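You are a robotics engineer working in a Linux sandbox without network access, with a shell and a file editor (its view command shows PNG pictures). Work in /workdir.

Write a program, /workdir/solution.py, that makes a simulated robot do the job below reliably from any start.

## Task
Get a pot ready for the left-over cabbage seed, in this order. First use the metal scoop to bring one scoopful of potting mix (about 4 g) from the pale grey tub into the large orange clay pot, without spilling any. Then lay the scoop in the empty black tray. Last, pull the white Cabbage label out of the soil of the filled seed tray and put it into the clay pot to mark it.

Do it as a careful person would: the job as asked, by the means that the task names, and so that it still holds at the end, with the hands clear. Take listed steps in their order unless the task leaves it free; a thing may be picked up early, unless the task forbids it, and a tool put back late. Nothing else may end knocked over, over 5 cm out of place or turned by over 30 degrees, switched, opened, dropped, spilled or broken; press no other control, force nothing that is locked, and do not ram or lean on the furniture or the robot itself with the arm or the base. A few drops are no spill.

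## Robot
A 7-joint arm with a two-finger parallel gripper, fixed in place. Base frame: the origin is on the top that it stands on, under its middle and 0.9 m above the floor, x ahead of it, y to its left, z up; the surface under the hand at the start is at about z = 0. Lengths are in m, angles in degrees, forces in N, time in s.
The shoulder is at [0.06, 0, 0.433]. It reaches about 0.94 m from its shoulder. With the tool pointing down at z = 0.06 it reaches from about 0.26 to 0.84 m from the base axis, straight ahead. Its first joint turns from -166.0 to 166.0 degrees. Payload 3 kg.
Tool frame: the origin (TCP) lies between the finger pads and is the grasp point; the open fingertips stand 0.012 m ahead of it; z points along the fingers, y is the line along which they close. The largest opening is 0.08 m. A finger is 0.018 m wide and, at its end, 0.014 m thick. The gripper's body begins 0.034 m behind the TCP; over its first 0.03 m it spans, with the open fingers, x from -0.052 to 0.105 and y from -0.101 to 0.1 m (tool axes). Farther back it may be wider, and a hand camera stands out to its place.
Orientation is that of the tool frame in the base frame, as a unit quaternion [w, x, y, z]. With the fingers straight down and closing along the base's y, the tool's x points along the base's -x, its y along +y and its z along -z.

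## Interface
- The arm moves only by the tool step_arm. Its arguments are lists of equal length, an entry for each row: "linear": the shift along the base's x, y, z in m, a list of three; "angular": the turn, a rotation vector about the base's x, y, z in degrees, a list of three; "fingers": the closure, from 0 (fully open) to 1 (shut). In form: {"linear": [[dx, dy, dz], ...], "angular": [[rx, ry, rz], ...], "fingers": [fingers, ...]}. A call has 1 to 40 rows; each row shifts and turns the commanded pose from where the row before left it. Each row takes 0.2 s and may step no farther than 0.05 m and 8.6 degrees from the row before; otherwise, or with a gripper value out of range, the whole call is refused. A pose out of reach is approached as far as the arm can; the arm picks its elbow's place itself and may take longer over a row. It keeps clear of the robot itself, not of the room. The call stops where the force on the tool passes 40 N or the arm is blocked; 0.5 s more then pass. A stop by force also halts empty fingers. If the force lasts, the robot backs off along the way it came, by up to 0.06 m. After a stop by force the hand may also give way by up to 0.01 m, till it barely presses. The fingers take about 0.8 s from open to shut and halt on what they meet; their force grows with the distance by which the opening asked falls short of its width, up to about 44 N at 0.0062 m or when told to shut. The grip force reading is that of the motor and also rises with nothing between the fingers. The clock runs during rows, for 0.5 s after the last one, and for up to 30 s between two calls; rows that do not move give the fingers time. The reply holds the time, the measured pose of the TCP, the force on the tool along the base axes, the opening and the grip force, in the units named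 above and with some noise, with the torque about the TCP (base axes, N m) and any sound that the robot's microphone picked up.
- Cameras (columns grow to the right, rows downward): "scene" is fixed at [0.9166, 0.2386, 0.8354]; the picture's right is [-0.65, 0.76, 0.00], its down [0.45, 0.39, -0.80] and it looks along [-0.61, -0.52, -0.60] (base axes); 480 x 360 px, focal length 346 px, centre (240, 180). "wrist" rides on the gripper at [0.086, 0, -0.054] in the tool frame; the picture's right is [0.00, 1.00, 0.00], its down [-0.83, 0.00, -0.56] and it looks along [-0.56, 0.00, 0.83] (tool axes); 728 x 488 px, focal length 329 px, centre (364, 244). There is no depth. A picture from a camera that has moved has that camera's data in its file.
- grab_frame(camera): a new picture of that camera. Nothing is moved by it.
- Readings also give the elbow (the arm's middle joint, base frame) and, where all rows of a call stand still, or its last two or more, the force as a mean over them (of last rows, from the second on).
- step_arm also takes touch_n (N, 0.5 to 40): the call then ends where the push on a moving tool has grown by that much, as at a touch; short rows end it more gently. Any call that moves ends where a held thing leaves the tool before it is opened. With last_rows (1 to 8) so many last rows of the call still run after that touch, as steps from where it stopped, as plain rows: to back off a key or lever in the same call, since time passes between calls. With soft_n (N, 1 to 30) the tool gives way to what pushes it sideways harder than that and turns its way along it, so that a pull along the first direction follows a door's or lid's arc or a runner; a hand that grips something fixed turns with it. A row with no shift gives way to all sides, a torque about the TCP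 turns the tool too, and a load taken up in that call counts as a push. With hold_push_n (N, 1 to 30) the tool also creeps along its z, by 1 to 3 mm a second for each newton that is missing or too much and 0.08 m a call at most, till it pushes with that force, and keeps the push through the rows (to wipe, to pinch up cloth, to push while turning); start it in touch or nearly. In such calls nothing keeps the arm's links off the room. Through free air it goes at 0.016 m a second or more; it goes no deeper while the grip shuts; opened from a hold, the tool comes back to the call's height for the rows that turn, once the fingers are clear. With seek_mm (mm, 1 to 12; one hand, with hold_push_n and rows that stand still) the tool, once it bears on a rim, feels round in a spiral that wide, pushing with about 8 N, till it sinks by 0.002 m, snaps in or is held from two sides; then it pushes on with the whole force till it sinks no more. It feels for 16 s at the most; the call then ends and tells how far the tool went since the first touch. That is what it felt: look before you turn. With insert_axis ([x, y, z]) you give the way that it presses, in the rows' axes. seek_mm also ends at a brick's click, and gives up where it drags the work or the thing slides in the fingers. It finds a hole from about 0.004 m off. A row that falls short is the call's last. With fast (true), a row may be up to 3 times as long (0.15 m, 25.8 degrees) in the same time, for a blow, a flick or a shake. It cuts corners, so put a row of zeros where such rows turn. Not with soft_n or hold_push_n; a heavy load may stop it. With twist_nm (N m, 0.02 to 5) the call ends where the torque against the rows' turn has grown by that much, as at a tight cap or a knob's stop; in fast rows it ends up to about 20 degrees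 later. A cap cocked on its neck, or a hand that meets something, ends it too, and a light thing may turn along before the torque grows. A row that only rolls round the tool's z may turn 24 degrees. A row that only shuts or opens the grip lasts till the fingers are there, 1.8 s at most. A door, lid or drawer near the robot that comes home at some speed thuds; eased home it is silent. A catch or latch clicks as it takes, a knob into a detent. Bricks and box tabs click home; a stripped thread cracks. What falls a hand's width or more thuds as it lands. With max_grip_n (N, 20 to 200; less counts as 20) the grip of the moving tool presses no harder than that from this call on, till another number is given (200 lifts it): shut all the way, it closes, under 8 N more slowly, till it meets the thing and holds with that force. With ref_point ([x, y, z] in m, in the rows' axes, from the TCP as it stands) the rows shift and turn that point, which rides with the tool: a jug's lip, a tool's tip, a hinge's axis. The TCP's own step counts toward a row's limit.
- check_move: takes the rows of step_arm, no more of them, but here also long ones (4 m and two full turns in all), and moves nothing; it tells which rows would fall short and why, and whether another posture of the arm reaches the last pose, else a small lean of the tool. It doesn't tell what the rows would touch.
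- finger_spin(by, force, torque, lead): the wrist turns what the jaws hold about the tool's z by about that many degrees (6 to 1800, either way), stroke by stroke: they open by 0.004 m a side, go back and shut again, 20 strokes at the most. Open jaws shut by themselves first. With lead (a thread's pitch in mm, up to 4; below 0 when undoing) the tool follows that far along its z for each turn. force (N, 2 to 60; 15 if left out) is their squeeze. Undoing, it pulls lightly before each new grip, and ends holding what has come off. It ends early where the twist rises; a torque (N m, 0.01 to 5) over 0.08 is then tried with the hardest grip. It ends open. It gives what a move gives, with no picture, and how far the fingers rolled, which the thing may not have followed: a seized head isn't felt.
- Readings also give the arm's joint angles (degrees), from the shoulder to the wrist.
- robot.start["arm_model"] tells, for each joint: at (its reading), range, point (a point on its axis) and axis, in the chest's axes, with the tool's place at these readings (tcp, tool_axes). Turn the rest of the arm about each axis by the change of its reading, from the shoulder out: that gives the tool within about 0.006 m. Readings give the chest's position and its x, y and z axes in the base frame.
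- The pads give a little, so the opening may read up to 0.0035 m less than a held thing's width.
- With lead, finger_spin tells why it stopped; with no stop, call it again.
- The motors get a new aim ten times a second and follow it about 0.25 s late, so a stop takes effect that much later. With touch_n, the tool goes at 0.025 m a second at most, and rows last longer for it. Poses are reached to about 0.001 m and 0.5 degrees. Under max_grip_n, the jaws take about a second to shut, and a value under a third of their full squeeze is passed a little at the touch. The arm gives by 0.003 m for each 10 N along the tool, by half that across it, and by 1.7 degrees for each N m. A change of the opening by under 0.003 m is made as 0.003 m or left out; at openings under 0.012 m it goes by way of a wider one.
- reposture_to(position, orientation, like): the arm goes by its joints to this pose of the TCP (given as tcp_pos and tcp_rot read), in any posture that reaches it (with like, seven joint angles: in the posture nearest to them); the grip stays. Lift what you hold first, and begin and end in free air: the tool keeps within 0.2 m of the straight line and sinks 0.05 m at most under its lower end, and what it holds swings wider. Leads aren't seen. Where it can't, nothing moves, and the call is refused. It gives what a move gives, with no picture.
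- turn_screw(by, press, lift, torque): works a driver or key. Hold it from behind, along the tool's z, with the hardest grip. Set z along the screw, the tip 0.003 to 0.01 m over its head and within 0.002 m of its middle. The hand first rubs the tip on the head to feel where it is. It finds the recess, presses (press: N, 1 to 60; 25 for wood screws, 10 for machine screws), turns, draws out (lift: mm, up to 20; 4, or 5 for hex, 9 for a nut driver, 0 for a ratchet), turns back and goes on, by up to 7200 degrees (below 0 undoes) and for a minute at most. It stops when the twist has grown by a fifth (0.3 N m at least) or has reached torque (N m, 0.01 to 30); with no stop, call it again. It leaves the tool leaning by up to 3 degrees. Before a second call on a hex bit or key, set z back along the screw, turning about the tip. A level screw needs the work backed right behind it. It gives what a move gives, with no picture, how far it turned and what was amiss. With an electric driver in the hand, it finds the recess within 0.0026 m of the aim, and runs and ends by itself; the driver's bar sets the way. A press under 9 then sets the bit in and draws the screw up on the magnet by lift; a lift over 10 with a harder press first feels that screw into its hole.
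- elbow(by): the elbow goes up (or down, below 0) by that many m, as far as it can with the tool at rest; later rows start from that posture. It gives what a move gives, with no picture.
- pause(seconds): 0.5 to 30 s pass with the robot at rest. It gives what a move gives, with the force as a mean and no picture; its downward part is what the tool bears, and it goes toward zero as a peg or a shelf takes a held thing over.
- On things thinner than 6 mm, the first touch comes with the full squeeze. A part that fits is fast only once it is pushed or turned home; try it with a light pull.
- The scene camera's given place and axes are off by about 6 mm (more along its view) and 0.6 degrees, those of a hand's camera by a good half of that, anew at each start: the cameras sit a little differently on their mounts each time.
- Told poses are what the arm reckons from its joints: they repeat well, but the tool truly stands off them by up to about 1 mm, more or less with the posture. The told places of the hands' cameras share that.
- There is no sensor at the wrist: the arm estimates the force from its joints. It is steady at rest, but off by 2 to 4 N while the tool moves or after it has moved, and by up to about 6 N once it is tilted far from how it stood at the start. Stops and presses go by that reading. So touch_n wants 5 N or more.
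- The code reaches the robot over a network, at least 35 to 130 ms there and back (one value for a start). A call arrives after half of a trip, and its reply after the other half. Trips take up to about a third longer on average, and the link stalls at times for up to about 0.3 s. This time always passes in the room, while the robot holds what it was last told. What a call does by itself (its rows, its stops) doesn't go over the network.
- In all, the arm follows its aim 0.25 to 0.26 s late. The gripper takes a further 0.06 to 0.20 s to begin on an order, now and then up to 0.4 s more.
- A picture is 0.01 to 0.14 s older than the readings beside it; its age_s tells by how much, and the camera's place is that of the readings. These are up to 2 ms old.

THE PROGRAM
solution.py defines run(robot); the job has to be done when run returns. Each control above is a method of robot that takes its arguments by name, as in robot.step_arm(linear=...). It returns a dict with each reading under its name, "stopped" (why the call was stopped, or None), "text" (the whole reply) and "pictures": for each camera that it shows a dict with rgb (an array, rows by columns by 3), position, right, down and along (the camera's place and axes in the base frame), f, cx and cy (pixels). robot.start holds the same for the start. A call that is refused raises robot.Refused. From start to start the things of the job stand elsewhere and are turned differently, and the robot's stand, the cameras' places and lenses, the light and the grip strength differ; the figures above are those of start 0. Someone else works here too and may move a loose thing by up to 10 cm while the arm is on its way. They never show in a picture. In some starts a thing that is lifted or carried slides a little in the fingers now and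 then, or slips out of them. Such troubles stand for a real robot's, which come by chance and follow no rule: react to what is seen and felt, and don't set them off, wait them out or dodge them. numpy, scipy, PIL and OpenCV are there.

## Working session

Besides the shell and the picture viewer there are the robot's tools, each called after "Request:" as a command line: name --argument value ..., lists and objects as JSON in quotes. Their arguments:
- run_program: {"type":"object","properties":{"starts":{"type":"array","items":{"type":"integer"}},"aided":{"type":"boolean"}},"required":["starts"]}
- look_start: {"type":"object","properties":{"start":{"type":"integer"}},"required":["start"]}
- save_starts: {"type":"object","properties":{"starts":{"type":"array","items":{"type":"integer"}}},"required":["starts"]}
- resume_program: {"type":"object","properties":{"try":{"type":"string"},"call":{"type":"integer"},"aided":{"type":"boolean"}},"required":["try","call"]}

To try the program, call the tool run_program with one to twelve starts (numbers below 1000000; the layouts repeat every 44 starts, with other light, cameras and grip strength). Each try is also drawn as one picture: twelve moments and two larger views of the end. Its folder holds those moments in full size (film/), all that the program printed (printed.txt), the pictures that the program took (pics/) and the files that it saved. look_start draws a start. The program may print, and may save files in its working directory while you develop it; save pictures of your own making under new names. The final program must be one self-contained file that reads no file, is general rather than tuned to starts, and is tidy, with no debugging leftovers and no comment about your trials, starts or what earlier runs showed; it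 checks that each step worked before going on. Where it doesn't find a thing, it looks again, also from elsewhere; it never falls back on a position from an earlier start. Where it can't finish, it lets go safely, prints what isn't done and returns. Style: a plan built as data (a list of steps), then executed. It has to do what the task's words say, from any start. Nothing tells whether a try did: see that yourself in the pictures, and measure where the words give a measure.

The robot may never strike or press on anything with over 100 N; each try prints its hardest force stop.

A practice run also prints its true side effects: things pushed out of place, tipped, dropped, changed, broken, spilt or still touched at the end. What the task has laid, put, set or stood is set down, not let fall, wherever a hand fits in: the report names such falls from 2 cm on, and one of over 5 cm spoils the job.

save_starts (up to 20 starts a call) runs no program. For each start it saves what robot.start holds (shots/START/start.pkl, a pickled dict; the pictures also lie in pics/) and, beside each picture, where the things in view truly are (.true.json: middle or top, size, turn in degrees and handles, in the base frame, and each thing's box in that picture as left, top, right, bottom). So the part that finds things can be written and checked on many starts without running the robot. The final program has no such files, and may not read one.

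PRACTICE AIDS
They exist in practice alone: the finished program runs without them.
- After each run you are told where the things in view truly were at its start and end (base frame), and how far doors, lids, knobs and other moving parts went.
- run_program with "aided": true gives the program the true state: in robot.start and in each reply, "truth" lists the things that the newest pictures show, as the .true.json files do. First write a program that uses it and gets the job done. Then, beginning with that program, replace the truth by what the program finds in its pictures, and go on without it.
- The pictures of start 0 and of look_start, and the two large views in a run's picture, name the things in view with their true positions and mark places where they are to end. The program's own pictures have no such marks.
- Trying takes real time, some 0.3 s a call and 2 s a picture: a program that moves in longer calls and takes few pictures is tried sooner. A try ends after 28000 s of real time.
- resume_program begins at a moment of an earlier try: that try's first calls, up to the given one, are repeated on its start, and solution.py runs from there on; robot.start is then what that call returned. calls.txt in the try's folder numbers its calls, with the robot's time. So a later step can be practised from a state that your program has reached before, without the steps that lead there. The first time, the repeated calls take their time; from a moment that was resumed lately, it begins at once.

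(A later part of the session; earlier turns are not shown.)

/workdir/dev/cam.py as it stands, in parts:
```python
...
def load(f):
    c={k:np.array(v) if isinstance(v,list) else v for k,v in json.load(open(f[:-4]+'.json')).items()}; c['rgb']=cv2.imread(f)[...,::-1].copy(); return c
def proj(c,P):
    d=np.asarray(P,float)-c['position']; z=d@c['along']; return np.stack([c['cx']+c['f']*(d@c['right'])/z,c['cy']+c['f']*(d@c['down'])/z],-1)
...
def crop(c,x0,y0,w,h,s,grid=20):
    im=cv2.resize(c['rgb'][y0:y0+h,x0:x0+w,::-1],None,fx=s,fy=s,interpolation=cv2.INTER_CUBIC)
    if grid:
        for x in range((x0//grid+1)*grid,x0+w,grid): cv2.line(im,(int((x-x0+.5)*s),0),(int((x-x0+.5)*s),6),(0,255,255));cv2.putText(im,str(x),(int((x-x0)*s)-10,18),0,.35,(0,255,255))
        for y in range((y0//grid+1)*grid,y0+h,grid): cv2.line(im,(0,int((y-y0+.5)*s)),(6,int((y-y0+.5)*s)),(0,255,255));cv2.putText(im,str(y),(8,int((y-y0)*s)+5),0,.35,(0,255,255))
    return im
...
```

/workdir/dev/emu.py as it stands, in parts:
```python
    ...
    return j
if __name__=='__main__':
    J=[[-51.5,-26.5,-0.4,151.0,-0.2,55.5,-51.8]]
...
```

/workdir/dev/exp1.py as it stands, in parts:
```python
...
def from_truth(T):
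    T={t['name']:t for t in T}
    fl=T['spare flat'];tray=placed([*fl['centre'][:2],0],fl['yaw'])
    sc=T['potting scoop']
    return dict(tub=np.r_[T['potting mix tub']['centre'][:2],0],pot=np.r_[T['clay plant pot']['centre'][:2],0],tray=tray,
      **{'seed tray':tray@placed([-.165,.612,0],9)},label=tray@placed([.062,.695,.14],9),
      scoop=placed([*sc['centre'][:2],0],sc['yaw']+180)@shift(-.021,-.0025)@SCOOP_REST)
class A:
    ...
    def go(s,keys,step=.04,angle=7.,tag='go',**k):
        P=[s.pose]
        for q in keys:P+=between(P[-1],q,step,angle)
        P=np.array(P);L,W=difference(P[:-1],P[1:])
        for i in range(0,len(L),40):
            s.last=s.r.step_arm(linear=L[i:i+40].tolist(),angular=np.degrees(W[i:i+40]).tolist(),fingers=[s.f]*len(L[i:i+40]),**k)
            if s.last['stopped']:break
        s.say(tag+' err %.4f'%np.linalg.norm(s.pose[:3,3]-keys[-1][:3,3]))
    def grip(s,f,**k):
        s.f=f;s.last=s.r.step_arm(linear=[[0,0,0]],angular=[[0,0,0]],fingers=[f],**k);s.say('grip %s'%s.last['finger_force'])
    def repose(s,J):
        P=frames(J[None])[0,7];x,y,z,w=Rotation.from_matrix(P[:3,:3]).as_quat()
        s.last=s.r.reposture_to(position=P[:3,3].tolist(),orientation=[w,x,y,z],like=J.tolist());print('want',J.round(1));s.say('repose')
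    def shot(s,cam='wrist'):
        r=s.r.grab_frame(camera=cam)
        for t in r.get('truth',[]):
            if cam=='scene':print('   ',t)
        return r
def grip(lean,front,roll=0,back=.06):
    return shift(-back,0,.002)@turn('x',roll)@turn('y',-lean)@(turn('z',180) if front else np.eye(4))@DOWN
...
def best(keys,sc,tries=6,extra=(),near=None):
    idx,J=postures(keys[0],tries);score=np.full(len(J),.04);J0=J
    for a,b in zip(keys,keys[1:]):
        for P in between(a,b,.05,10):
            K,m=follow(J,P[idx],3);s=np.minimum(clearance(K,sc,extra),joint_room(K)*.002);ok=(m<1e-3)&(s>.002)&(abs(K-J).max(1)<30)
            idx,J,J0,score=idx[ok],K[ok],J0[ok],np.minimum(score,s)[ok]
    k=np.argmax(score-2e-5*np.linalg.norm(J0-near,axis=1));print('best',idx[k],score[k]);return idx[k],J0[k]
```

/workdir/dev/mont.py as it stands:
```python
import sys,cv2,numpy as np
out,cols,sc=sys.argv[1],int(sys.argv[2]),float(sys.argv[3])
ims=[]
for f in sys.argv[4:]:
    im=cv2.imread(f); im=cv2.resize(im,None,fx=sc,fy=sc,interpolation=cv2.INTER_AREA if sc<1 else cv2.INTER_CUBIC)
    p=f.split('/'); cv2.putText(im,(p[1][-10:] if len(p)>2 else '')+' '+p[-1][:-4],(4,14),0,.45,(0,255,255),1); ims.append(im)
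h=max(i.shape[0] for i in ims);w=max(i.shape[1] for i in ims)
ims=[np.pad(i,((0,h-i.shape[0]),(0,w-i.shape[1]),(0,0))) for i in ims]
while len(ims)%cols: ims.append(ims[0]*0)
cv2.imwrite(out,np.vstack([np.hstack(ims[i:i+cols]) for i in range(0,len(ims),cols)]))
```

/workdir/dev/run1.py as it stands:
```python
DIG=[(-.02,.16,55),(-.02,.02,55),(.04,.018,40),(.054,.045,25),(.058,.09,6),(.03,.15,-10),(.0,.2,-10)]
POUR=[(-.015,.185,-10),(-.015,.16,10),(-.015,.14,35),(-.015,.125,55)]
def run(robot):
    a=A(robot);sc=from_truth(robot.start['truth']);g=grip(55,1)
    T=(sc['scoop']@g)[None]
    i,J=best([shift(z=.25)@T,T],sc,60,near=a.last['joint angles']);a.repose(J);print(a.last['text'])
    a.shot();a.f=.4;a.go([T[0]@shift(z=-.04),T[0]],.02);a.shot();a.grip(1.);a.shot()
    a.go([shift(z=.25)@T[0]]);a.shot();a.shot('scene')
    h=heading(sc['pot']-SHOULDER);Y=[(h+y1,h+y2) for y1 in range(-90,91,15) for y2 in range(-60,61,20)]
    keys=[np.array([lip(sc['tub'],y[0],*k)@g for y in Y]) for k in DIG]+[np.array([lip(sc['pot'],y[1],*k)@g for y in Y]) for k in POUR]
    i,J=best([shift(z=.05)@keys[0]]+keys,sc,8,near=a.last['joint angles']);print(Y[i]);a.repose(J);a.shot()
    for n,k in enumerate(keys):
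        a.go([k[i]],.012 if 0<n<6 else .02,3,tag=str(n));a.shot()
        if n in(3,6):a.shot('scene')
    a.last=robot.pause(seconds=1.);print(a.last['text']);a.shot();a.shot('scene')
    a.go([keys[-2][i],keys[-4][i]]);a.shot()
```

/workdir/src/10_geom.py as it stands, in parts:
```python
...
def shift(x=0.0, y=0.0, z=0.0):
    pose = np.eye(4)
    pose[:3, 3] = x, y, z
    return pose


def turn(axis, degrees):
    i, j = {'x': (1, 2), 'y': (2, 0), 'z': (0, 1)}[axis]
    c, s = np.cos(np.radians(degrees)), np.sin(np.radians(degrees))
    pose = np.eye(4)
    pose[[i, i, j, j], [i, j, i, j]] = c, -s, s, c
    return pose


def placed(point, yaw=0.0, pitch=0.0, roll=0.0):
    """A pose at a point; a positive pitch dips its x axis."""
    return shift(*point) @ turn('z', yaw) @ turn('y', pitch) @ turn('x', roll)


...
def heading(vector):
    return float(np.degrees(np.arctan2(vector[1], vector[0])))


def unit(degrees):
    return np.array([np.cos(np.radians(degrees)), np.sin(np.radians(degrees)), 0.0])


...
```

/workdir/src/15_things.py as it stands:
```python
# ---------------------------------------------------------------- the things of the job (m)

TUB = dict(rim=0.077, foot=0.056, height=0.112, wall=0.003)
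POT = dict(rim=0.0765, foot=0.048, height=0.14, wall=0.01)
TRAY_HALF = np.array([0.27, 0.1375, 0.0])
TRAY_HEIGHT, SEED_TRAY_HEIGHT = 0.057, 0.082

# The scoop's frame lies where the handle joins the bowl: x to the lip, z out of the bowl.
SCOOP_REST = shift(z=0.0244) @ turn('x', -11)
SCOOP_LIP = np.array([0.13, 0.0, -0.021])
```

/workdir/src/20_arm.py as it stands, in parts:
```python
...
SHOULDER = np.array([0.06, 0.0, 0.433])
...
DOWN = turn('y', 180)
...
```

```bash
cd /workdir; grep -v "^    {" runs/005_start0/printed.txt | cut -c1-220 | head -40; ls runs/005_start0/pics/*.png | head -12;  P=runs/005_start0/pics; python3 dev/mont.py pics/m.png 2 .8 $(ls $P/*wrist.png | sed -n 2,5p)
```

```text
best 0 0.012967925442575298
want [-11.3 -16.2  58.6 161.  -29.9  68.9 -44.7]
repose t 2.4 [0.3088, 0.0853, 0.2766] [-8.7, -15.3, 55.7, 160.9, -30.8, 69.5, -43.8] F [0.4, 0.3, -1.1] w 0.08  
time_s: 2.4
tcp_pos: [0.3088, 0.0853, 0.2766]
tcp_rot: [0.355, 0.714, -0.522, 0.304]
ft_force: [0.4, 0.3, -1.1]
moment: [-0.03, -0.09, 0.2]
gripper_width: 0.08
finger_force: 0.1
joint angles: [-8.7, -15.3, 55.7, 160.9, -30.8, 69.5, -43.8]
elbow: [0.0319, 0.0729, 0.75]
chest position: [0.0001, 0.0002, 0.4329]
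chest axes: [[1.0, 0.0001, 0.0], [-0.0001, 1.0, 0.0], [0.0, 0.0, 1.0]]
go err 0.0009 t 5.8 [0.3093, 0.0845, 0.0255] [2.1, 51.9, 30.4, 139.8, -77.0, 76.5, 1.3] F [2.2, -1.6, -0.6] w 0.0481  
grip 44.2 t 6.8 [0.3093, 0.0845, 0.0256] [2.1, 51.9, 30.4, 139.8, -77.0, 76.5, 1.3] F [2.3, -1.6, -0.5] w 0.0215  
go err 0.0003 t 8.8 [0.3089, 0.0846, 0.2763] [-10.9, -16.5, 58.1, 161.2, -29.7, 68.6, -44.9] F [0.7, 0.1, -4.2] w 0.0215  
best 21 0.04
(-112.8430361623618, -127.8430361623618)
want [-30.4 -16.5   2.4 144.8   0.9  51.6 -95.8]
repose t 10.9 [0.3717, 0.0352, 0.2957] [-16.9, -18.5, 40.0, 157.8, -22.4, 60.2, -55.9] F [0.8, 2.7, -1.1] w 0.0 the held thing left the tool; the commanded pose is now the measured one 
0 err 0.0009 t 14.8 [0.4394, -0.2007, 0.3286] [-27.7, -11.4, -0.1, 148.2, -0.3, 43.2, -95.3] F [0.1, 1.1, -0.6] w 0.0  
1 err 0.0008 t 17.8 [0.439, -0.2015, 0.189] [-27.2, 9.8, -0.8, 150.7, 0.6, 19.5, -95.3] F [0.2, 0.0, -0.1] w 0.0  
2 err 0.0009 t 19.6 [0.433, -0.219, 0.1576] [-13.3, 16.8, -16.5, 147.7, -36.0, 17.5, -62.0] F [0.6, 1.2, 0.2] w 0.0  
3 err 0.0009 t 21.4 [0.4387, -0.2038, 0.1462] [1.1, 21.1, -23.4, 143.7, -51.7, 27.7, -39.1] F [0.6, 1.3, -0.8] w 0.0  
4 err 0.0018 t 23.4 [0.4472, -0.1833, 0.134] [12.6, 29.2, -22.9, 137.4, -56.1, 45.5, -25.5] F [1.0, 0.7, -1.8] w 0.0  
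5 err 0.0013 t 25.2 [0.4597, -0.1542, 0.1384] [20.3, 36.4, -20.5, 130.1, -52.4, 62.8, -21.3] F [1.1, 0.5, -3.3] w 0.0  
6 err 0.0010 t 26.5 [0.4709, -0.1277, 0.1902] [22.8, 28.8, -19.6, 131.0, -50.1, 69.4, -25.0] F [1.1, 1.0, -3.2] w 0.0  
7 err 0.0016 t 32.1 [0.5037, -0.6123, 0.1743] [-23.2, 66.4, -29.3, 71.4, -47.1, 58.1, -58.3] F [0.8, 3.0, -3.9] w 0.0  
8 err 0.0009 t 34.1 [0.4983, -0.6192, 0.216] [-32.3, 54.1, -20.5, 77.3, -37.3, 51.3, -71.9] F [0.9, 2.3, -2.1] w 0.0  
9 err 0.0016 t 36.5 [0.4713, -0.6513, 0.2686] [-49.8, 47.9, -6.3, 73.0, -17.8, 54.6, -96.4] F [2.3, 1.9, -0.6] w 0.0  
10 err 0.0008 t 38.6 [0.4412, -0.6934, 0.294] [-62.6, 58.2, 3.0, 48.2, -2.7, 73.8, -112.3] F [2.8, 0.6, -0.6] w 0.0  
time_s: 40.2
tcp_pos: [0.4408, -0.6939, 0.2936]
tcp_rot: [-0.001, -0.438, 0.899, 0.0]
ft_force: [2.5, 0.5, -0.8]
mean force: [2.44, 0.49, -0.8]
moment: [0.08, 0.14, 0.04]
gripper_width: 0.0
finger_force: 34.3
runs/005_start0/pics/000_scene.png
runs/005_start0/pics/000_wrist.png
runs/005_start0/pics/002_wrist.png
runs/005_start0/pics/005_wrist.png
runs/005_start0/pics/007_wrist.png
runs/005_start0/pics/009_wrist.png
runs/005_start0/pics/010_scene.png
runs/005_start0/pics/012_wrist.png
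runs/005_start0/pics/015_wrist.png
runs/005_start0/pics/017_wrist.png
runs/005_start0/pics/019_wrist.png
runs/005_start0/pics/022_wrist.png
```

View /workdir/pics/m.png

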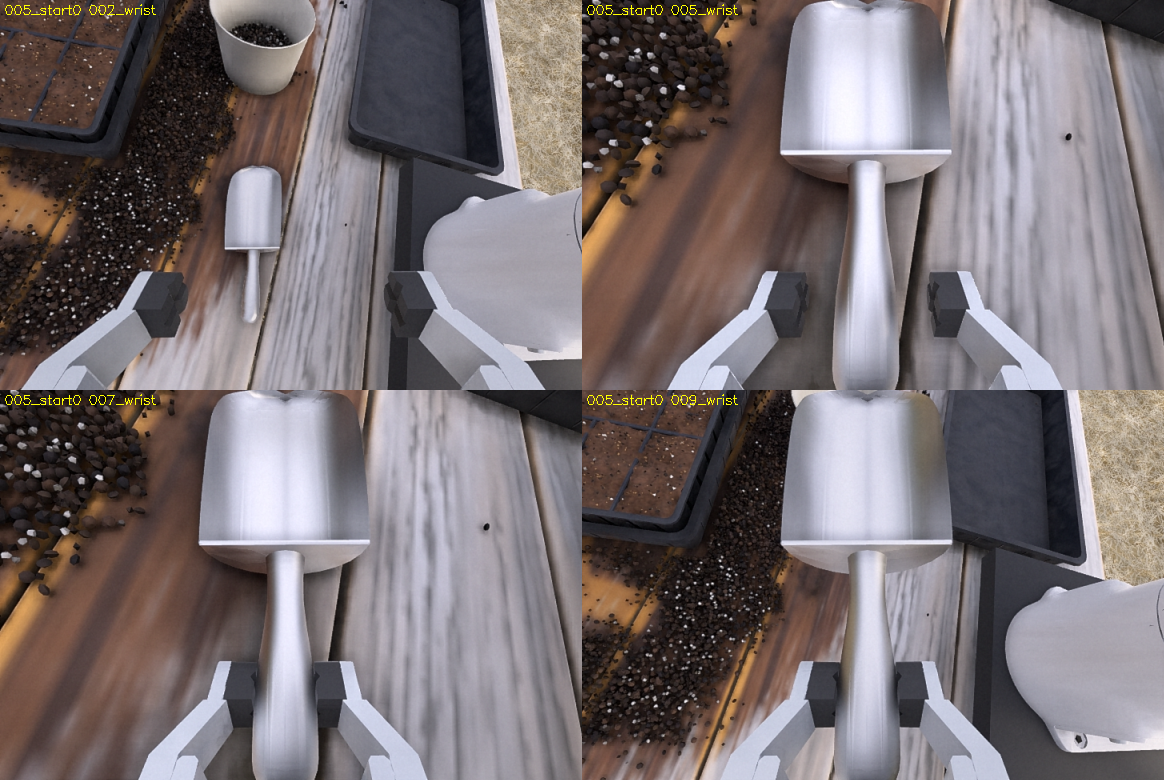

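```bash
cd /workdir; python3 - <<'E'
s=open('dev/run1.py').read()
s=s.replace("print(Y[i]);a.repose(J);a.shot()","print(Y[i]);a.repose(J);a.shot()\n    if a.last['gripper_width']<.01:print(a.last['text']);return")
s=s.replace("a.repose(J);print(a.last['text'])","a.repose(J)").replace("print(a.last['text']);a.shot();a.shot('scene')","a.shot();a.shot('scene')")
open('dev/run1.py','w').write(s)
s=open('dev/exp1.py').read()
s=s.replace("if cam=='scene':print('   ',t)","if cam=='scene' and any(k in t['name'] for k in('scoop','mix','clay')):print('   ',t)")
open('dev/exp1.py','w').write(s)
E
cat src/10_geom.py src/15_things.py src/20_arm.py dev/exp1.py dev/run1.py > solution.py; cat runs/005_start0/calls.txt | head -12
```

```text
1 2.4 s reposture_to
2 2.4 s grab_frame
3 5.8 s step_arm
4 5.8 s grab_frame
5 6.8 s step_arm
6 6.8 s grab_frame
7 8.8 s step_arm
8 8.9 s grab_frame
9 8.9 s grab_frame
10 10.9 s reposture_to
11 11.0 s grab_frame
12 14.8 s step_arm
```

View /workdir/runs/005_start0/film.png

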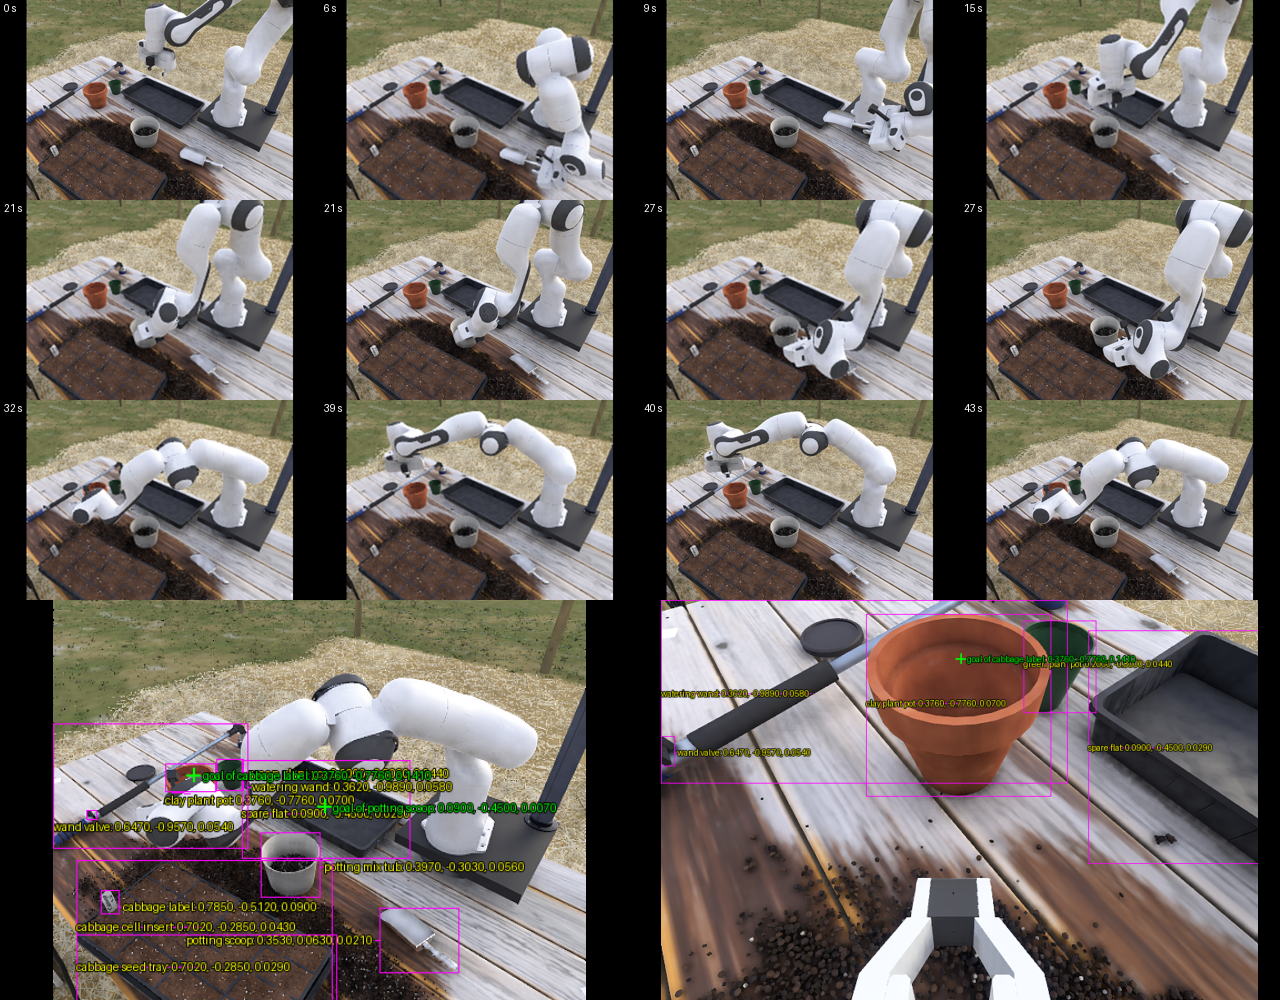

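Request:
run_program --starts '[27,13]' --aided true

```text
start 27: the program ran to its end; ended at 42 s after 40 calls; force stops 0; side effects: spilled 2 ml, and the words allow no drop; scoop is still touched; something was spilt; picture: runs/006_start27/film.png
truly, at the start (base frame, m): potting scoop middle [0.308, 0.034, 0.021], turned -103.0 degrees; potting mix tub middle [0.37, -0.4, 0.056], turned -90.0 degrees; clay plant pot middle [0.381, -0.599, 0.07], turned 25.0 degrees; spare flat middle [0.09, -0.45, 0.029], turned -90.0 degrees; cabbage label middle [0.785, -0.512, 0.09], turned -81.0 degrees
truly, at the end (base frame, m): potting scoop middle [0.255, -0.593, 0.191], turned 178.0 degrees; potting mix tub middle [0.37, -0.398, 0.056], turned -89.0 degrees; clay plant pot middle [0.381, -0.599, 0.07], turned 25.0 degrees; spare flat middle [0.09, -0.45, 0.029], turned -90.0 degrees; cabbage label middle [0.785, -0.512, 0.09], turned -81.0 degrees; green plant pot middle [0.2, -0.8, 0.044], turned -90.0 degrees; watering wand middle [0.362, -0.989, 0.058], turned -90.0 degrees
27.7, 30.7, -41.3, 135.2, 80.1, 49.8, 32.7] F [0.2, 0.6, -2.4] w 0.0215  
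    {'name': 'potting scoop', 'centre': [0.337, -0.406, 0.115], 'size': [0.219, 0.075, 0.041], 'yaw': -167.0, 'tilt': 21, 'foot_top_z': [0.055, 0.176], 'handles': [[0.278, -0.422, 0.14]]}
    {'name': 'potting mix tub', 'centre': [0.378, -0.397, 0.056], 'size': [0.156, 0.152, 0.112], 'yaw': -89.0, 'tilt': 0, 'foot_top_z': [0.0, 0.112]}
    {'name': 'clay plant pot', 'centre': [0.381, -0.599, 0.07], 'size': [0.155, 0.151, 0.14], 'yaw': 25.0, 'tilt': 0, 'foot_top_z': [0.0, 0.14]}
4 err 0.0011 t 25.1 [0.2445, -0.4283, 0.1331] [-42.8, 36.3, -37.2, 131.7, 85.4, 70.3, 20.0] F [1.4, 0.4, -1.7] w 0.0215  
5 err 0.0009 t 27.0 [0.214, -0.4371, 0.1395] [-56.1, 42.4, -34.6, 126.0, 83.7, 89.3, 14.5] F [-0.2, 1.3, -2.3] w 0.0215  
6 err 0.0009 t 28.2 [0.1833, -0.443, 0.1896] [-56.3, 35.6, -39.2, 128.1, 77.7, 90.8, 17.7] F [-0.1, 1.4, -3.2] w 0.0215  
    {'name': 'potting scoop', 'centre': [0.26, -0.423, 0.207], 'size': [0.219, 0.075, 0.041], 'yaw': -167.0, 'tilt': 19, 'foot_top_z': [0.15, 0.263], 'handles': [[0.198, -0.44, 0.192]]}
    {'name': 'potting mix tub', 'centre': [0.37, -0.398, 0.056], 'size': [0.156, 0.152, 0.112], 'yaw': -89.0, 'tilt': 0, 'foot_top_z': [0.0, 0.112]}
    {'name': 'clay plant pot', 'centre': [0.381, -0.599, 0.07], 'size': [0.155, 0.151, 0.14], 'yaw': 25.0, 'tilt': 0, 'foot_top_z': [0.0, 0.14]}
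7 err 0.0017 t 30.5 [0.1761, -0.5934, 0.1738] [-64.1, 48.5, -34.8, 106.7, 92.6, 88.7, 31.6] F [-0.5, 1.6, -3.1] w 0.0218  
8 err 0.0011 t 32.6 [0.1826, -0.5928, 0.2167] [-50.0, 39.2, -43.3, 112.1, 81.4, 72.0, 41.9] F [-0.6, 0.1, -3.3] w 0.0215  
9 err 0.0011 t 35.0 [0.2237, -0.5929, 0.2676] [-29.0, 36.1, -55.1, 112.1, 60.9, 58.5, 64.6] F [-0.9, 0.7, -2.4] w 0.0215  
10 err 0.0004 t 37.0 [0.2759, -0.5956, 0.2934] [-17.0, 43.0, -62.3, 104.7, 43.9, 60.7, 85.2] F [-0.5, 0.6, -2.4] w 0.0215  
    {'name': 'potting scoop', 'centre': [0.325, -0.595, 0.229], 'size': [0.219, 0.075, 0.041], 'yaw': 179.0, 'tilt': 50, 'foot_top_z': [0.128, 0.33], 'handles': [[0.285, -0.596, 0.281]]}
    {'name': 'potting mix tub', 'centre': [0.37, -0.398, 0.056], 'size': [0.156, 0.152, 0.112], 'yaw': -89.0, 'tilt': 0, 'foot_top_z': [0.0, 0.112]}
    {'name': 'clay plant pot', 'centre': [0.381, -0.599, 0.07], 'size': [0.155, 0.151, 0.14], 'yaw': 25.0, 'tilt': 0, 'foot_top_z': [0.0, 0.14]}
go err 0.0008 t 41.5 [0.1752, -0.5931, 0.1751] [-65.7, 47.9, -33.2, 106.6, 91.5, 88.1, 31.4] F [1.1, 0.6, -2.6] w 0.0215

start 13: the program crashed; ended at 0 s after 0 calls; force stops 0; side effects: none; picture: runs/006_start13/film.png
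truly, at the start (base frame, m): potting scoop middle [0.329, 0.105, 0.021], turned 10.0 degrees; potting mix tub middle [0.594, -0.068, 0.056], turned -37.0 degrees; clay plant pot middle [0.792, -0.271, 0.07], turned -119.0 degrees; spare flat middle [0.382, -0.325, 0.029], turned -45.0 degrees; cabbage label middle [0.917, 0.123, 0.09], turned -36.0 degrees
truly, at the end (base frame, m): potting scoop middle [0.329, 0.105, 0.021], turned 10.0 degrees; potting mix tub middle [0.594, -0.068, 0.056], turned -37.0 degrees; clay plant pot middle [0.792, -0.271, 0.07], turned -119.0 degrees; spare flat middle [0.382, -0.325, 0.029], turned -45.0 degrees; cabbage label middle [0.917, 0.123, 0.09], turned -36.0 degrees
Traceback (most recent call last):
  File "solution.py", line 267, in run
    i,J=best([shift(z=.25)@T,T],sc,60,near=a.last['joint angles']);a.repose(J)
        ~~~~^^^^^^^^^^^^^^^^^^^^^^^^^^^^^^^^^^^^^^^^^^^^^^^^^^^^^^
  File "solution.py", line 261, in best
    k=np.argmax(score-2e-5*np.linalg.norm(J0-near,axis=1));print('best',idx[k],score[k]);return idx[k],J0[k]
ValueError: attempt to get argmax of an empty sequence
```

```bash
cd /workdir; grep -v "^    {" runs/006_start27/printed.txt | cut -c1-200 | head -16;  P=runs/006_start27/pics; python3 dev/mont.py pics/m.png 4 .66 $(ls $P/*wrist.png | sed -n 7,18p)
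```

```text
best 0 0.00883642220796753
want [  75.5   43.  -115.9  170.8   70.8  101.7   -0.3]
repose t 4.8 [0.2916, -0.0456, 0.276] [74.9, 44.1, -115.0, 170.7, 71.1, 102.6, -0.7] F [-2.0, 1.5, 3.2] w 0.0799  
go err 0.0007 t 8.2 [0.2922, -0.0455, 0.027] [11.9, 57.5, -37.1, 149.7, 99.4, 89.5, -28.8] F [-2.6, 2.0, 4.1] w 0.0481  
grip 23.0 t 9.7 [0.2923, -0.0456, 0.0272] [12.0, 57.5, -37.2, 149.7, 99.4, 89.5, -28.8] F [-2.6, 2.2, 4.1] w 0.0218  
go err 0.0003 t 11.9 [0.2919, -0.0453, 0.2761] [78.8, 38.9, -119.5, 171.0, 69.1, 97.6, 1.0] F [-2.6, 0.9, 2.0] w 0.0218  
best 83 0.04
(13.18655264933161, -1.8134473506683904)
want [  40.2   30.7 -108.8  135.6   33.9   60.    76.9]
repose t 15.1 [0.2628, -0.4252, 0.379] [40.1, 30.3, -108.7, 135.4, 33.4, 60.3, 76.9] F [-1.7, 1.3, -0.7] w 0.0218  
0 err 0.0004 t 16.4 [0.2631, -0.4253, 0.3287] [34.3, 26.5, -99.6, 138.8, 34.5, 51.3, 77.4] F [-1.2, 0.0, -1.3] w 0.0218  
1 err 0.0003 t 19.4 [0.2629, -0.4253, 0.1891] [-0.1, 30.7, -58.7, 139.1, 51.2, 34.6, 66.7] F [-0.8, 1.5, 3.1] w 0.0218  
2 err 0.0009 t 21.0 [0.2813, -0.4205, 0.1569] [-14.7, 30.1, -45.6, 136.6, 69.1, 37.3, 49.2] F [-1.1, 0.5, -0.9] w 0.0215  
3 err 0.0010 t 23.0 [0.2644, -0.4257, 0.1463] [-27.7, 30.7, -41.3, 135.2, 80.1, 49.8, 32.7] F [0.2, 0.6, -2.4] w 0.0215  
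4 err 0.0011 t 25.1 [0.2445, -0.4283, 0.1331] [-42.8, 36.3, -37.2, 131.7, 85.4, 70.3, 20.0] F [1.4, 0.4, -1.7] w 0.0215  
5 err 0.0009 t 27.0 [0.214, -0.4371, 0.1395] [-56.1, 42.4, -34.6, 126.0, 83.7, 89.3, 14.5] F [-0.2, 1.3, -2.3] w 0.0215  
```

View /workdir/pics/m.png

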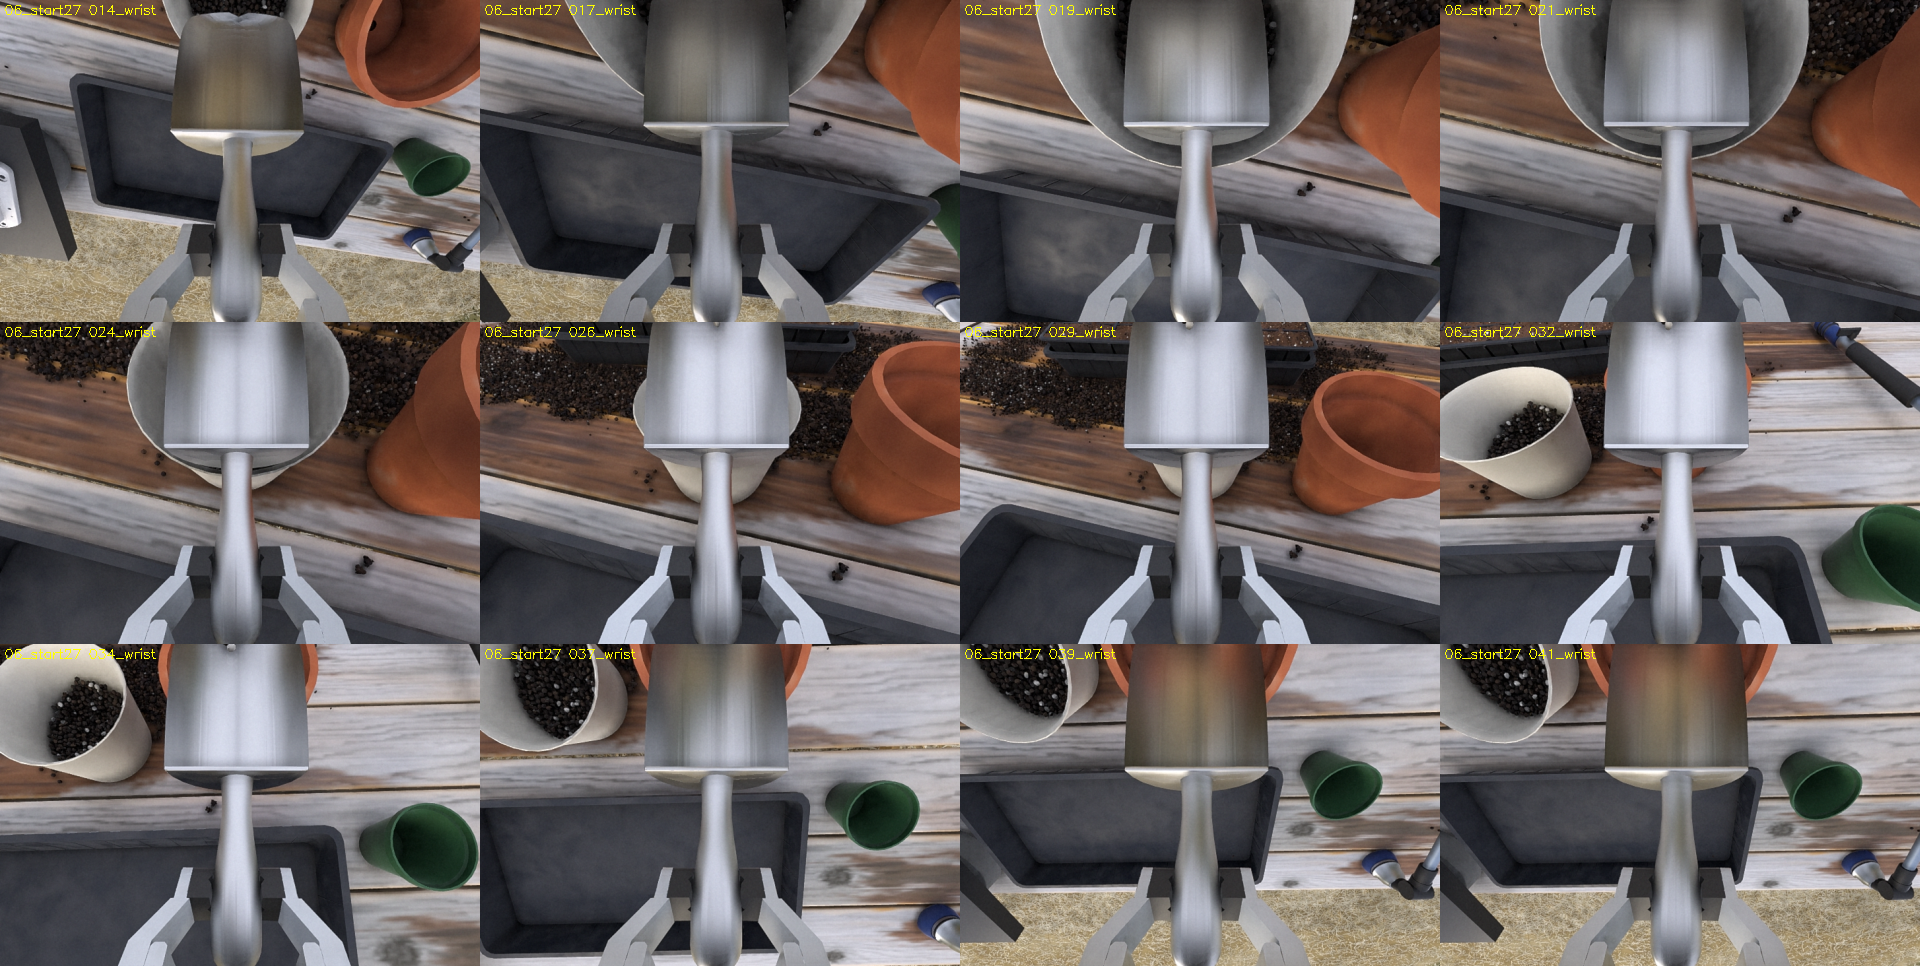

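```bash
cd /workdir; grep "scoop" runs/006_start27/printed.txt | cut -c1-200; python3 - <<'E'
import sys,glob;sys.path.insert(0,'dev')
from cam import *
F=sorted(glob.glob('runs/006_start27/pics/*scene.png'));print(F)
ims=[]
for f in F[2:5]:
    c=load(f);u,v=proj(c,[.36,-.48,.12]).astype(int);ims.append(crop(c,u-70,v-65,140,110,4,0))
f=sorted(glob.glob('runs/006_start27/film/*.png'));print(f,cv2.imread(f[-1]).shape)
w=load(sorted(glob.glob('runs/006_start27/pics/*wrist.png'))[-1])
b=cv2.imread('runs/006_start27/film.png')[600:]
a=np.hstack(ims);b=cv2.resize(b,(a.shape[1],int(b.shape[0]*a.shape[1]/b.shape[1])))
cv2.imwrite('pics/m.png',np.vstack([a,b]))
E
```

```text
    {'name': 'potting scoop', 'centre': [0.31, 0.034, 0.268], 'size': [0.219, 0.075, 0.041], 'yaw': -103.0, 'tilt': 2, 'foot_top_z': [0.244, 0.291], 'handles': [[0.296, -0.03, 0.273]]}
    {'name': 'potting scoop', 'centre': [0.337, -0.406, 0.115], 'size': [0.219, 0.075, 0.041], 'yaw': -167.0, 'tilt': 21, 'foot_top_z': [0.055, 0.176], 'handles': [[0.278, -0.422, 0.14]]}
    {'name': 'potting scoop', 'centre': [0.26, -0.423, 0.207], 'size': [0.219, 0.075, 0.041], 'yaw': -167.0, 'tilt': 19, 'foot_top_z': [0.15, 0.263], 'handles': [[0.198, -0.44, 0.192]]}
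    {'name': 'potting scoop', 'centre': [0.325, -0.595, 0.229], 'size': [0.219, 0.075, 0.041], 'yaw': 179.0, 'tilt': 50, 'foot_top_z': [0.128, 0.33], 'handles': [[0.285, -0.596, 0.281]]}
['runs/006_start27/pics/000_scene.png', 'runs/006_start27/pics/010_scene.png', 'runs/006_start27/pics/022_scene.png', 'runs/006_start27/pics/030_scene.png', 'runs/006_start27/pics/042_scene.png']
['runs/006_start27/film/00_0s.png', 'runs/006_start27/film/01_8s.png', 'runs/006_start27/film/02_12s.png', 'runs/006_start27/film/03_12s.png', 'runs/006_start27/film/04_19s.png', 'runs/006_start27/film/05_23s.png', 'runs/006_start27/film/06_28s.png', 'runs/006_start27/film/07_28s.png', 'runs/006_start27/film/08_35s.png', 'runs/006_start27/film/09_35s.png', 'runs/006_start27/film/10_39s.png', 'runs/006_start27/film/11_42s.png'] (400, 640, 3)
```

View /workdir/pics/m.png

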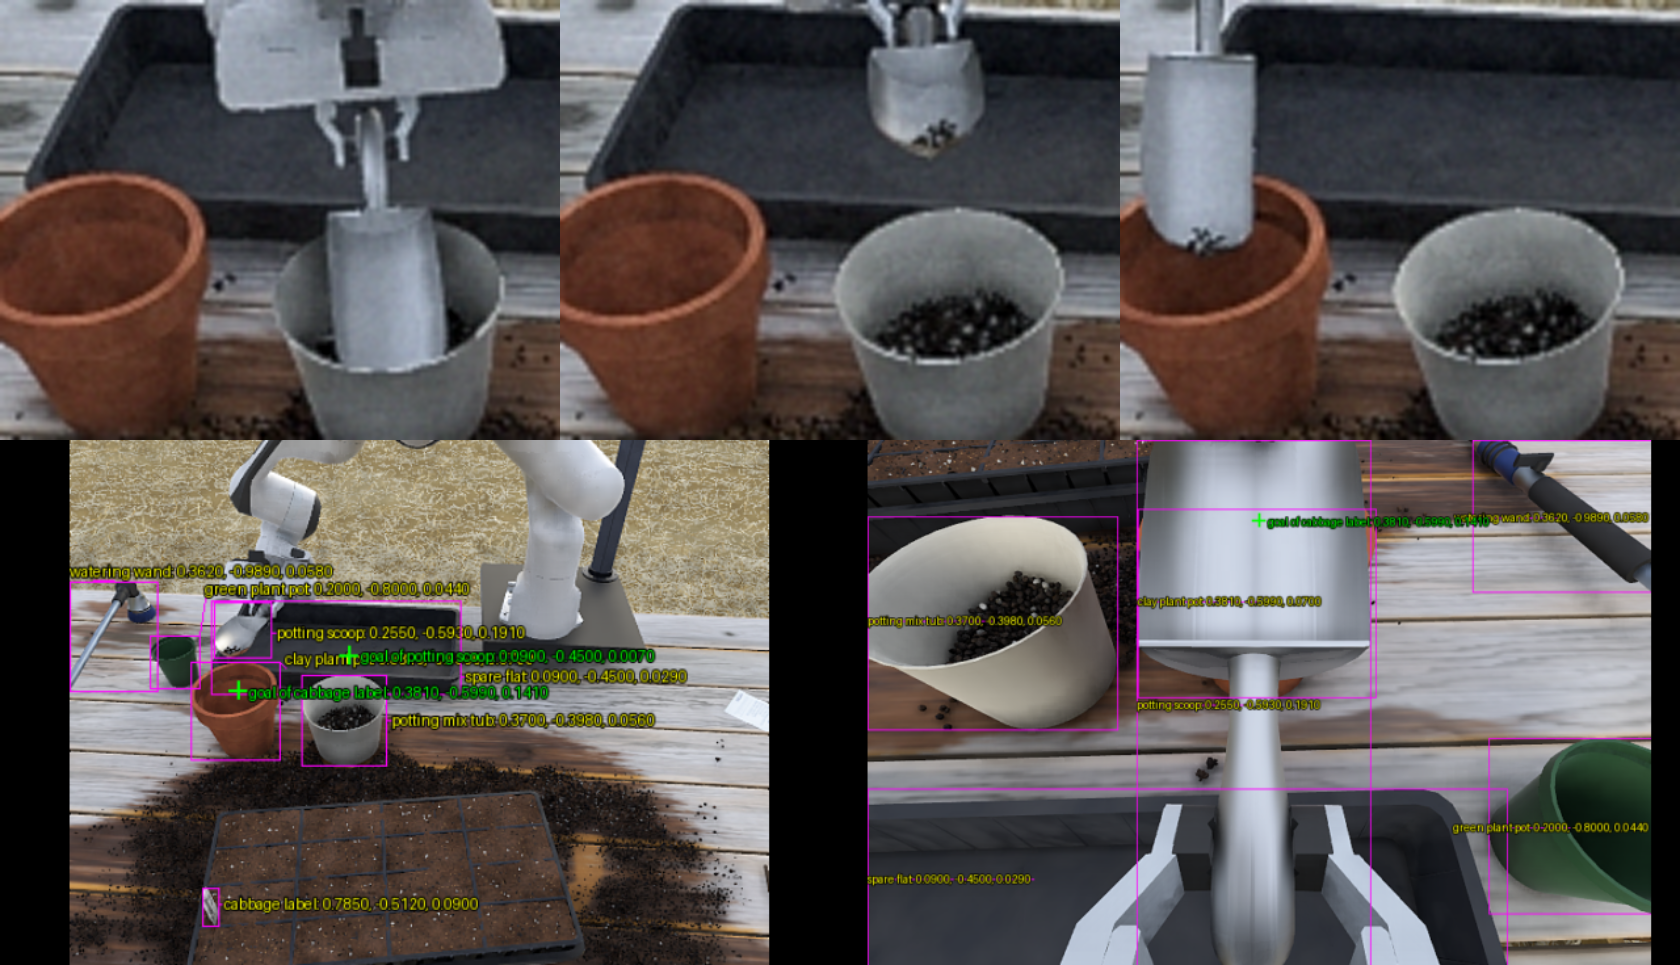

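```bash
cd /workdir; cat > dev/run2.py <<'E'
def run(robot):
    a=A(robot);sc=from_truth(robot.start['truth']);tub=sc.pop('tub')
    h=heading(tub-SHOULDER)
    def mean(n=4):
        F=[robot.pause(seconds=8.)['mean force'] for _ in range(n)];print(F);return np.mean(F,0)
    def weigh():
        robot.pause(seconds=2.);f0=mean();a.grip(.5);robot.pause(seconds=2.);f1=mean();print('WEIGHT',f1-f0)
    C=[placed(tub+unit(h)*.0738+[0,0,.101],h,10.6)@turn('z',s)@DOWN for s in(90,-90)]
    C=np.array(C);up=shift(z=.2)@C
    over=np.array([placed([.55,.05,.27],0,10.6)@turn('z',s)@DOWN for s in(90,-90)])
    tip=np.array([placed([.55,.05,.24],0,-125)@turn('z',s)@DOWN for s in(90,-90)])
    i,J=best([up,C,up,over,tip],sc,40,near=a.last['joint angles']);a.repose(J)
    a.f=.5;a.go([C[i]]);a.grip(1.);a.go([shift(z=.012)@C[i]],.004);a.shot('scene');weigh()
    a.go([C[i]],.004);a.grip(1.);a.go([up[i],over[i]]);a.go([tip[i]],.02,3);robot.pause(seconds=2.);a.shot('scene');a.shot()
    a.go([over[i],up[i]]);a.go([shift(z=.012)@C[i]]);a.shot('scene');weigh()
    a.f=0;a.go([up[i]])
    for p in([*tub[:2],.22],[.55,.05,.3],[.45,0,.15],[.45,.1,.15]):
        P=placed(p,0,25)@DOWN;i,J=best([P[None],shift(z=.01)@P[None]],sc,30,near=a.last['joint angles']);a.repose(J);a.shot()
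E
cat src/10_geom.py src/15_things.py src/20_arm.py dev/exp1.py dev/run2.py > solution.py
```

```text
(no output)
```

Request:
run_program --starts '[8]' --aided true

```text
start 8: the program crashed; ended at 0 s after 0 calls; force stops 0; side effects: none; picture: runs/007_start8/film.png
truly, at the start (base frame, m): potting scoop middle [0.237, 0.031, 0.021], turned 130.0 degrees; potting mix tub middle [0.394, -0.267, 0.056], turned 9.0 degrees; clay plant pot middle [0.382, -0.676, 0.07], turned -171.0 degrees; spare flat middle [0.09, -0.45, 0.029], turned -90.0 degrees; cabbage cell insert middle [0.702, -0.285, 0.043], turned -81.0 degrees
truly, at the end (base frame, m): potting scoop middle [0.237, 0.031, 0.021], turned 130.0 degrees; potting mix tub middle [0.394, -0.267, 0.056], turned 9.0 degrees; clay plant pot middle [0.382, -0.676, 0.07], turned -171.0 degrees; spare flat middle [0.09, -0.45, 0.029], turned -90.0 degrees; cabbage cell insert middle [0.702, -0.285, 0.043], turned -81.0 degrees
Traceback (most recent call last):
  File "solution.py", line 273, in run
    i,J=best([up,C,up,over,tip],sc,40,near=a.last['joint angles']);a.repose(J)
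        ~~~~^^^^^^^^^^^^^^^^^^^^^^^^^^^^^^^^^^^^^^^^^^^^^^^^^^^^^^
  File "solution.py", line 261, in best
    k=np.argmax(score-2e-5*np.linalg.norm(J0-near,axis=1));print('best',idx[k],score[k]);return idx[k],J0[k]
ValueError: attempt to get argmax of an empty sequence
```

```bash
cd /workdir; cat > dev/mock.py <<'E'
import pickle,json,sys,numpy as np,runpy,time
from scipy.spatial.transform import Rotation
class Mock:
    class Refused(Exception):pass
    def __init__(s,start,g):
        s.g=g;s.start=pickle.load(open(f'/workdir/shots/{start}/start.pkl','rb'));T={}
        for c in('scene','wrist'):
            for t in json.load(open(f'/workdir/shots/{start}/pics/000_{c}.true.json'))['things']: T[t['name']]=t
        s.start['truth']=list(T.values());s.J=np.array(s.start['joint angles'],float);s.w=.08;s.t=0;s.trace=[]
    def reply(s):
        P=s.g['frames'](s.J[None])[0,7];x,y,z,w=Rotation.from_matrix(P[:3,:3]).as_quat()
        return {'stopped':None,'text':'','time_s':round(s.t,1),'tcp_pos':P[:3,3].round(4).tolist(),'tcp_rot':[w,x,y,z],'joint angles':s.J.round(1).tolist(),'ft_force':[0,0,0],'mean force':[0,0,0],'gripper_width':s.w,'finger_force':0,'pictures':{}}
    def step_arm(s,linear,angular,fingers,**k):
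        assert 1<=len(linear)<=40
        P=s.g['frames'](s.J[None])[0,7]
        for l,a in zip(linear,angular):
            m=3 if k.get('fast') else 1
            assert np.linalg.norm(l)<=.05*m and np.linalg.norm(a)<=8.6*m
            P=P.copy();P[:3,3]+=l;P[:3,:3]=Rotation.from_rotvec(a,degrees=True).as_matrix()@P[:3,:3]
            J,m=s.g['follow'](s.J[None],P[None],4);s.J=J[0];s.t+=.2;s.trace.append(s.J)
            if m[0]>.002:print('MOCK short',m);break
        s.w=max(.0215,.08*(1-fingers[-1]));s.t+=.5;return s.reply()
    def reposture_to(s,position,orientation,like):s.J=np.array(like);s.t+=3;s.trace.append(s.J);return s.reply()
    def pause(s,seconds):s.t+=seconds;return s.reply()
    def grab_frame(s,camera):return {'pictures':{camera:s.start['pictures'][camera]}}
if __name__=='__main__':
    g=runpy.run_path('/workdir/solution.py')
    for st in sys.argv[1:]:
        t=time.time();g['run'](Mock(int(st),g));print('cpu',time.time()-t)
E
python3 - <<'E'
s=open('dev/run2.py').read()
a=s.index("    C=[placed");b=s.index("    i,J=best([up")
s=s[:a]+'''    O=[(d,s,y) for d in range(0,360,45) for s in(90,-90) for y in range(0,360,30)]
    C=np.array([placed(tub+unit(d)*.0738+[0,0,.101],d,10.6)@turn('z',s)@DOWN for d,s,y in O]);up=shift(z=.2)@C
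    over=np.array([placed([.55,.05,.27],y,10.6)@turn('z',s)@DOWN for d,s,y in O])
    tip=np.array([placed([.55,.05,.24],y,-120)@turn('z',s)@DOWN for d,s,y in O])
'''+s[b:].replace('sc,40','sc,6')
open('dev/run2.py','w').write(s)
E
cat src/10_geom.py src/15_things.py src/20_arm.py dev/exp1.py dev/run2.py > solution.py; python3 dev/mock.py 8 | cut -c1-150
```

```text
best 130 0.04
want [-19.1  -9.3 -32.7 149.3   8.6  40.1 -13. ]
repose t 3 [0.3418, -0.3192, 0.301] [-19.1, -9.3, -32.7, 149.3, 8.6, 40.1, -13.0] F [0, 0, 0] w 0.08  
go err 0.0000 t 4.7 [0.3418, -0.3192, 0.101] [-24.7, 28.5, -18.6, 141.3, 61.9, 22.0, -56.1] F [0, 0, 0] w 0.04  
grip 0 t 5.4 [0.3418, -0.3192, 0.101] [-24.7, 28.5, -18.6, 141.3, 61.9, 22.0, -56.1] F [0, 0, 0] w 0.0215  
go err 0.0000 t 6.7 [0.3418, -0.3192, 0.113] [-23.5, 26.3, -20.2, 142.4, 59.3, 22.7, -53.8] F [0, 0, 0] w 0.0215  
[[0, 0, 0], [0, 0, 0], [0, 0, 0], [0, 0, 0]]
grip 0 t 41.4 [0.3418, -0.3192, 0.113] [-23.5, 26.3, -20.2, 142.4, 59.3, 22.7, -53.8] F [0, 0, 0] w 0.04  
[[0, 0, 0], [0, 0, 0], [0, 0, 0], [0, 0, 0]]
WEIGHT [0. 0. 0.]
go err 0.0001 t 76.7 [0.3419, -0.3191, 0.101] [-24.7, 28.5, -18.6, 141.3, 61.9, 22.0, -56.1] F [0, 0, 0] w 0.04  
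grip 0 t 77.4 [0.3419, -0.3191, 0.101] [-24.7, 28.5, -18.6, 141.3, 61.9, 22.0, -56.1] F [0, 0, 0] w 0.0215  
go err 0.0000 t 81.3 [0.55, 0.05, 0.27] [19.3, 7.7, -15.6, 134.7, 16.8, 43.9, -39.0] F [0, 0, 0] w 0.0215  
go err 0.0000 t 91.1 [0.55, 0.05, 0.24] [57.0, 52.9, -23.2, 122.3, -80.6, 103.4, 78.8] F [0, 0, 0] w 0.0215  
go err 0.0000 t 99.6 [0.3418, -0.3192, 0.301] [-11.4, -10.4, -40.7, 149.4, 5.9, 39.8, -11.1] F [0, 0, 0] w 0.0215  
go err 0.0000 t 101.1 [0.3418, -0.3192, 0.113] [-15.9, 28.0, -27.2, 141.8, 63.9, 25.8, -56.6] F [0, 0, 0] w 0.0215  
[[0, 0, 0], [0, 0, 0], [0, 0, 0], [0, 0, 0]]
grip 0 t 135.8 [0.3418, -0.3192, 0.113] [-15.9, 28.0, -27.2, 141.8, 63.9, 25.8, -56.6] F [0, 0, 0] w 0.04  
[[0, 0, 0], [0, 0, 0], [0, 0, 0], [0, 0, 0]]
WEIGHT [0. 0. 0.]
go err 0.0000 t 171.3 [0.3418, -0.3192, 0.301] [-1.9, -12.3, -50.5, 149.5, 1.7, 39.7, -8.0] F [0, 0, 0] w 0.08  
best 0 0.04
want [  1.8  14.6 -35.3 136.5  -6.7  52.6 -29.1]
repose t 174.3 [0.394, -0.267, 0.22] [1.8, 14.6, -35.3, 136.5, -6.7, 52.6, -29.1] F [0, 0, 0] w 0.08  
best 0 0.04
want [ 20.3  14.9 -16.  117.3   6.   73.5   0.9]
repose t 177.3 [0.55, 0.05, 0.3] [20.3, 14.9, -16.0, 117.3, 6.0, 73.5, 0.9] F [0, 0, 0] w 0.08  
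best 0 0.04
want [ 17.9  20.3 -16.7 139.4   8.5  46.5  -6.3]
repose t 180.3 [0.45, -0.0, 0.15] [17.9, 20.3, -16.7, 139.4, 8.5, 46.5, -6.3] F [0, 0, 0] w 0.08  
best 0 0.04
want [ 27.9  21.3 -14.2 137.2  14.7  47.6   1.1]
repose t 183.3 [0.45, 0.1, 0.15] [27.9, 21.3, -14.2, 137.2, 14.7, 47.6, 1.1] F [0, 0, 0] w 0.08  
cpu 1.0790762901306152
```

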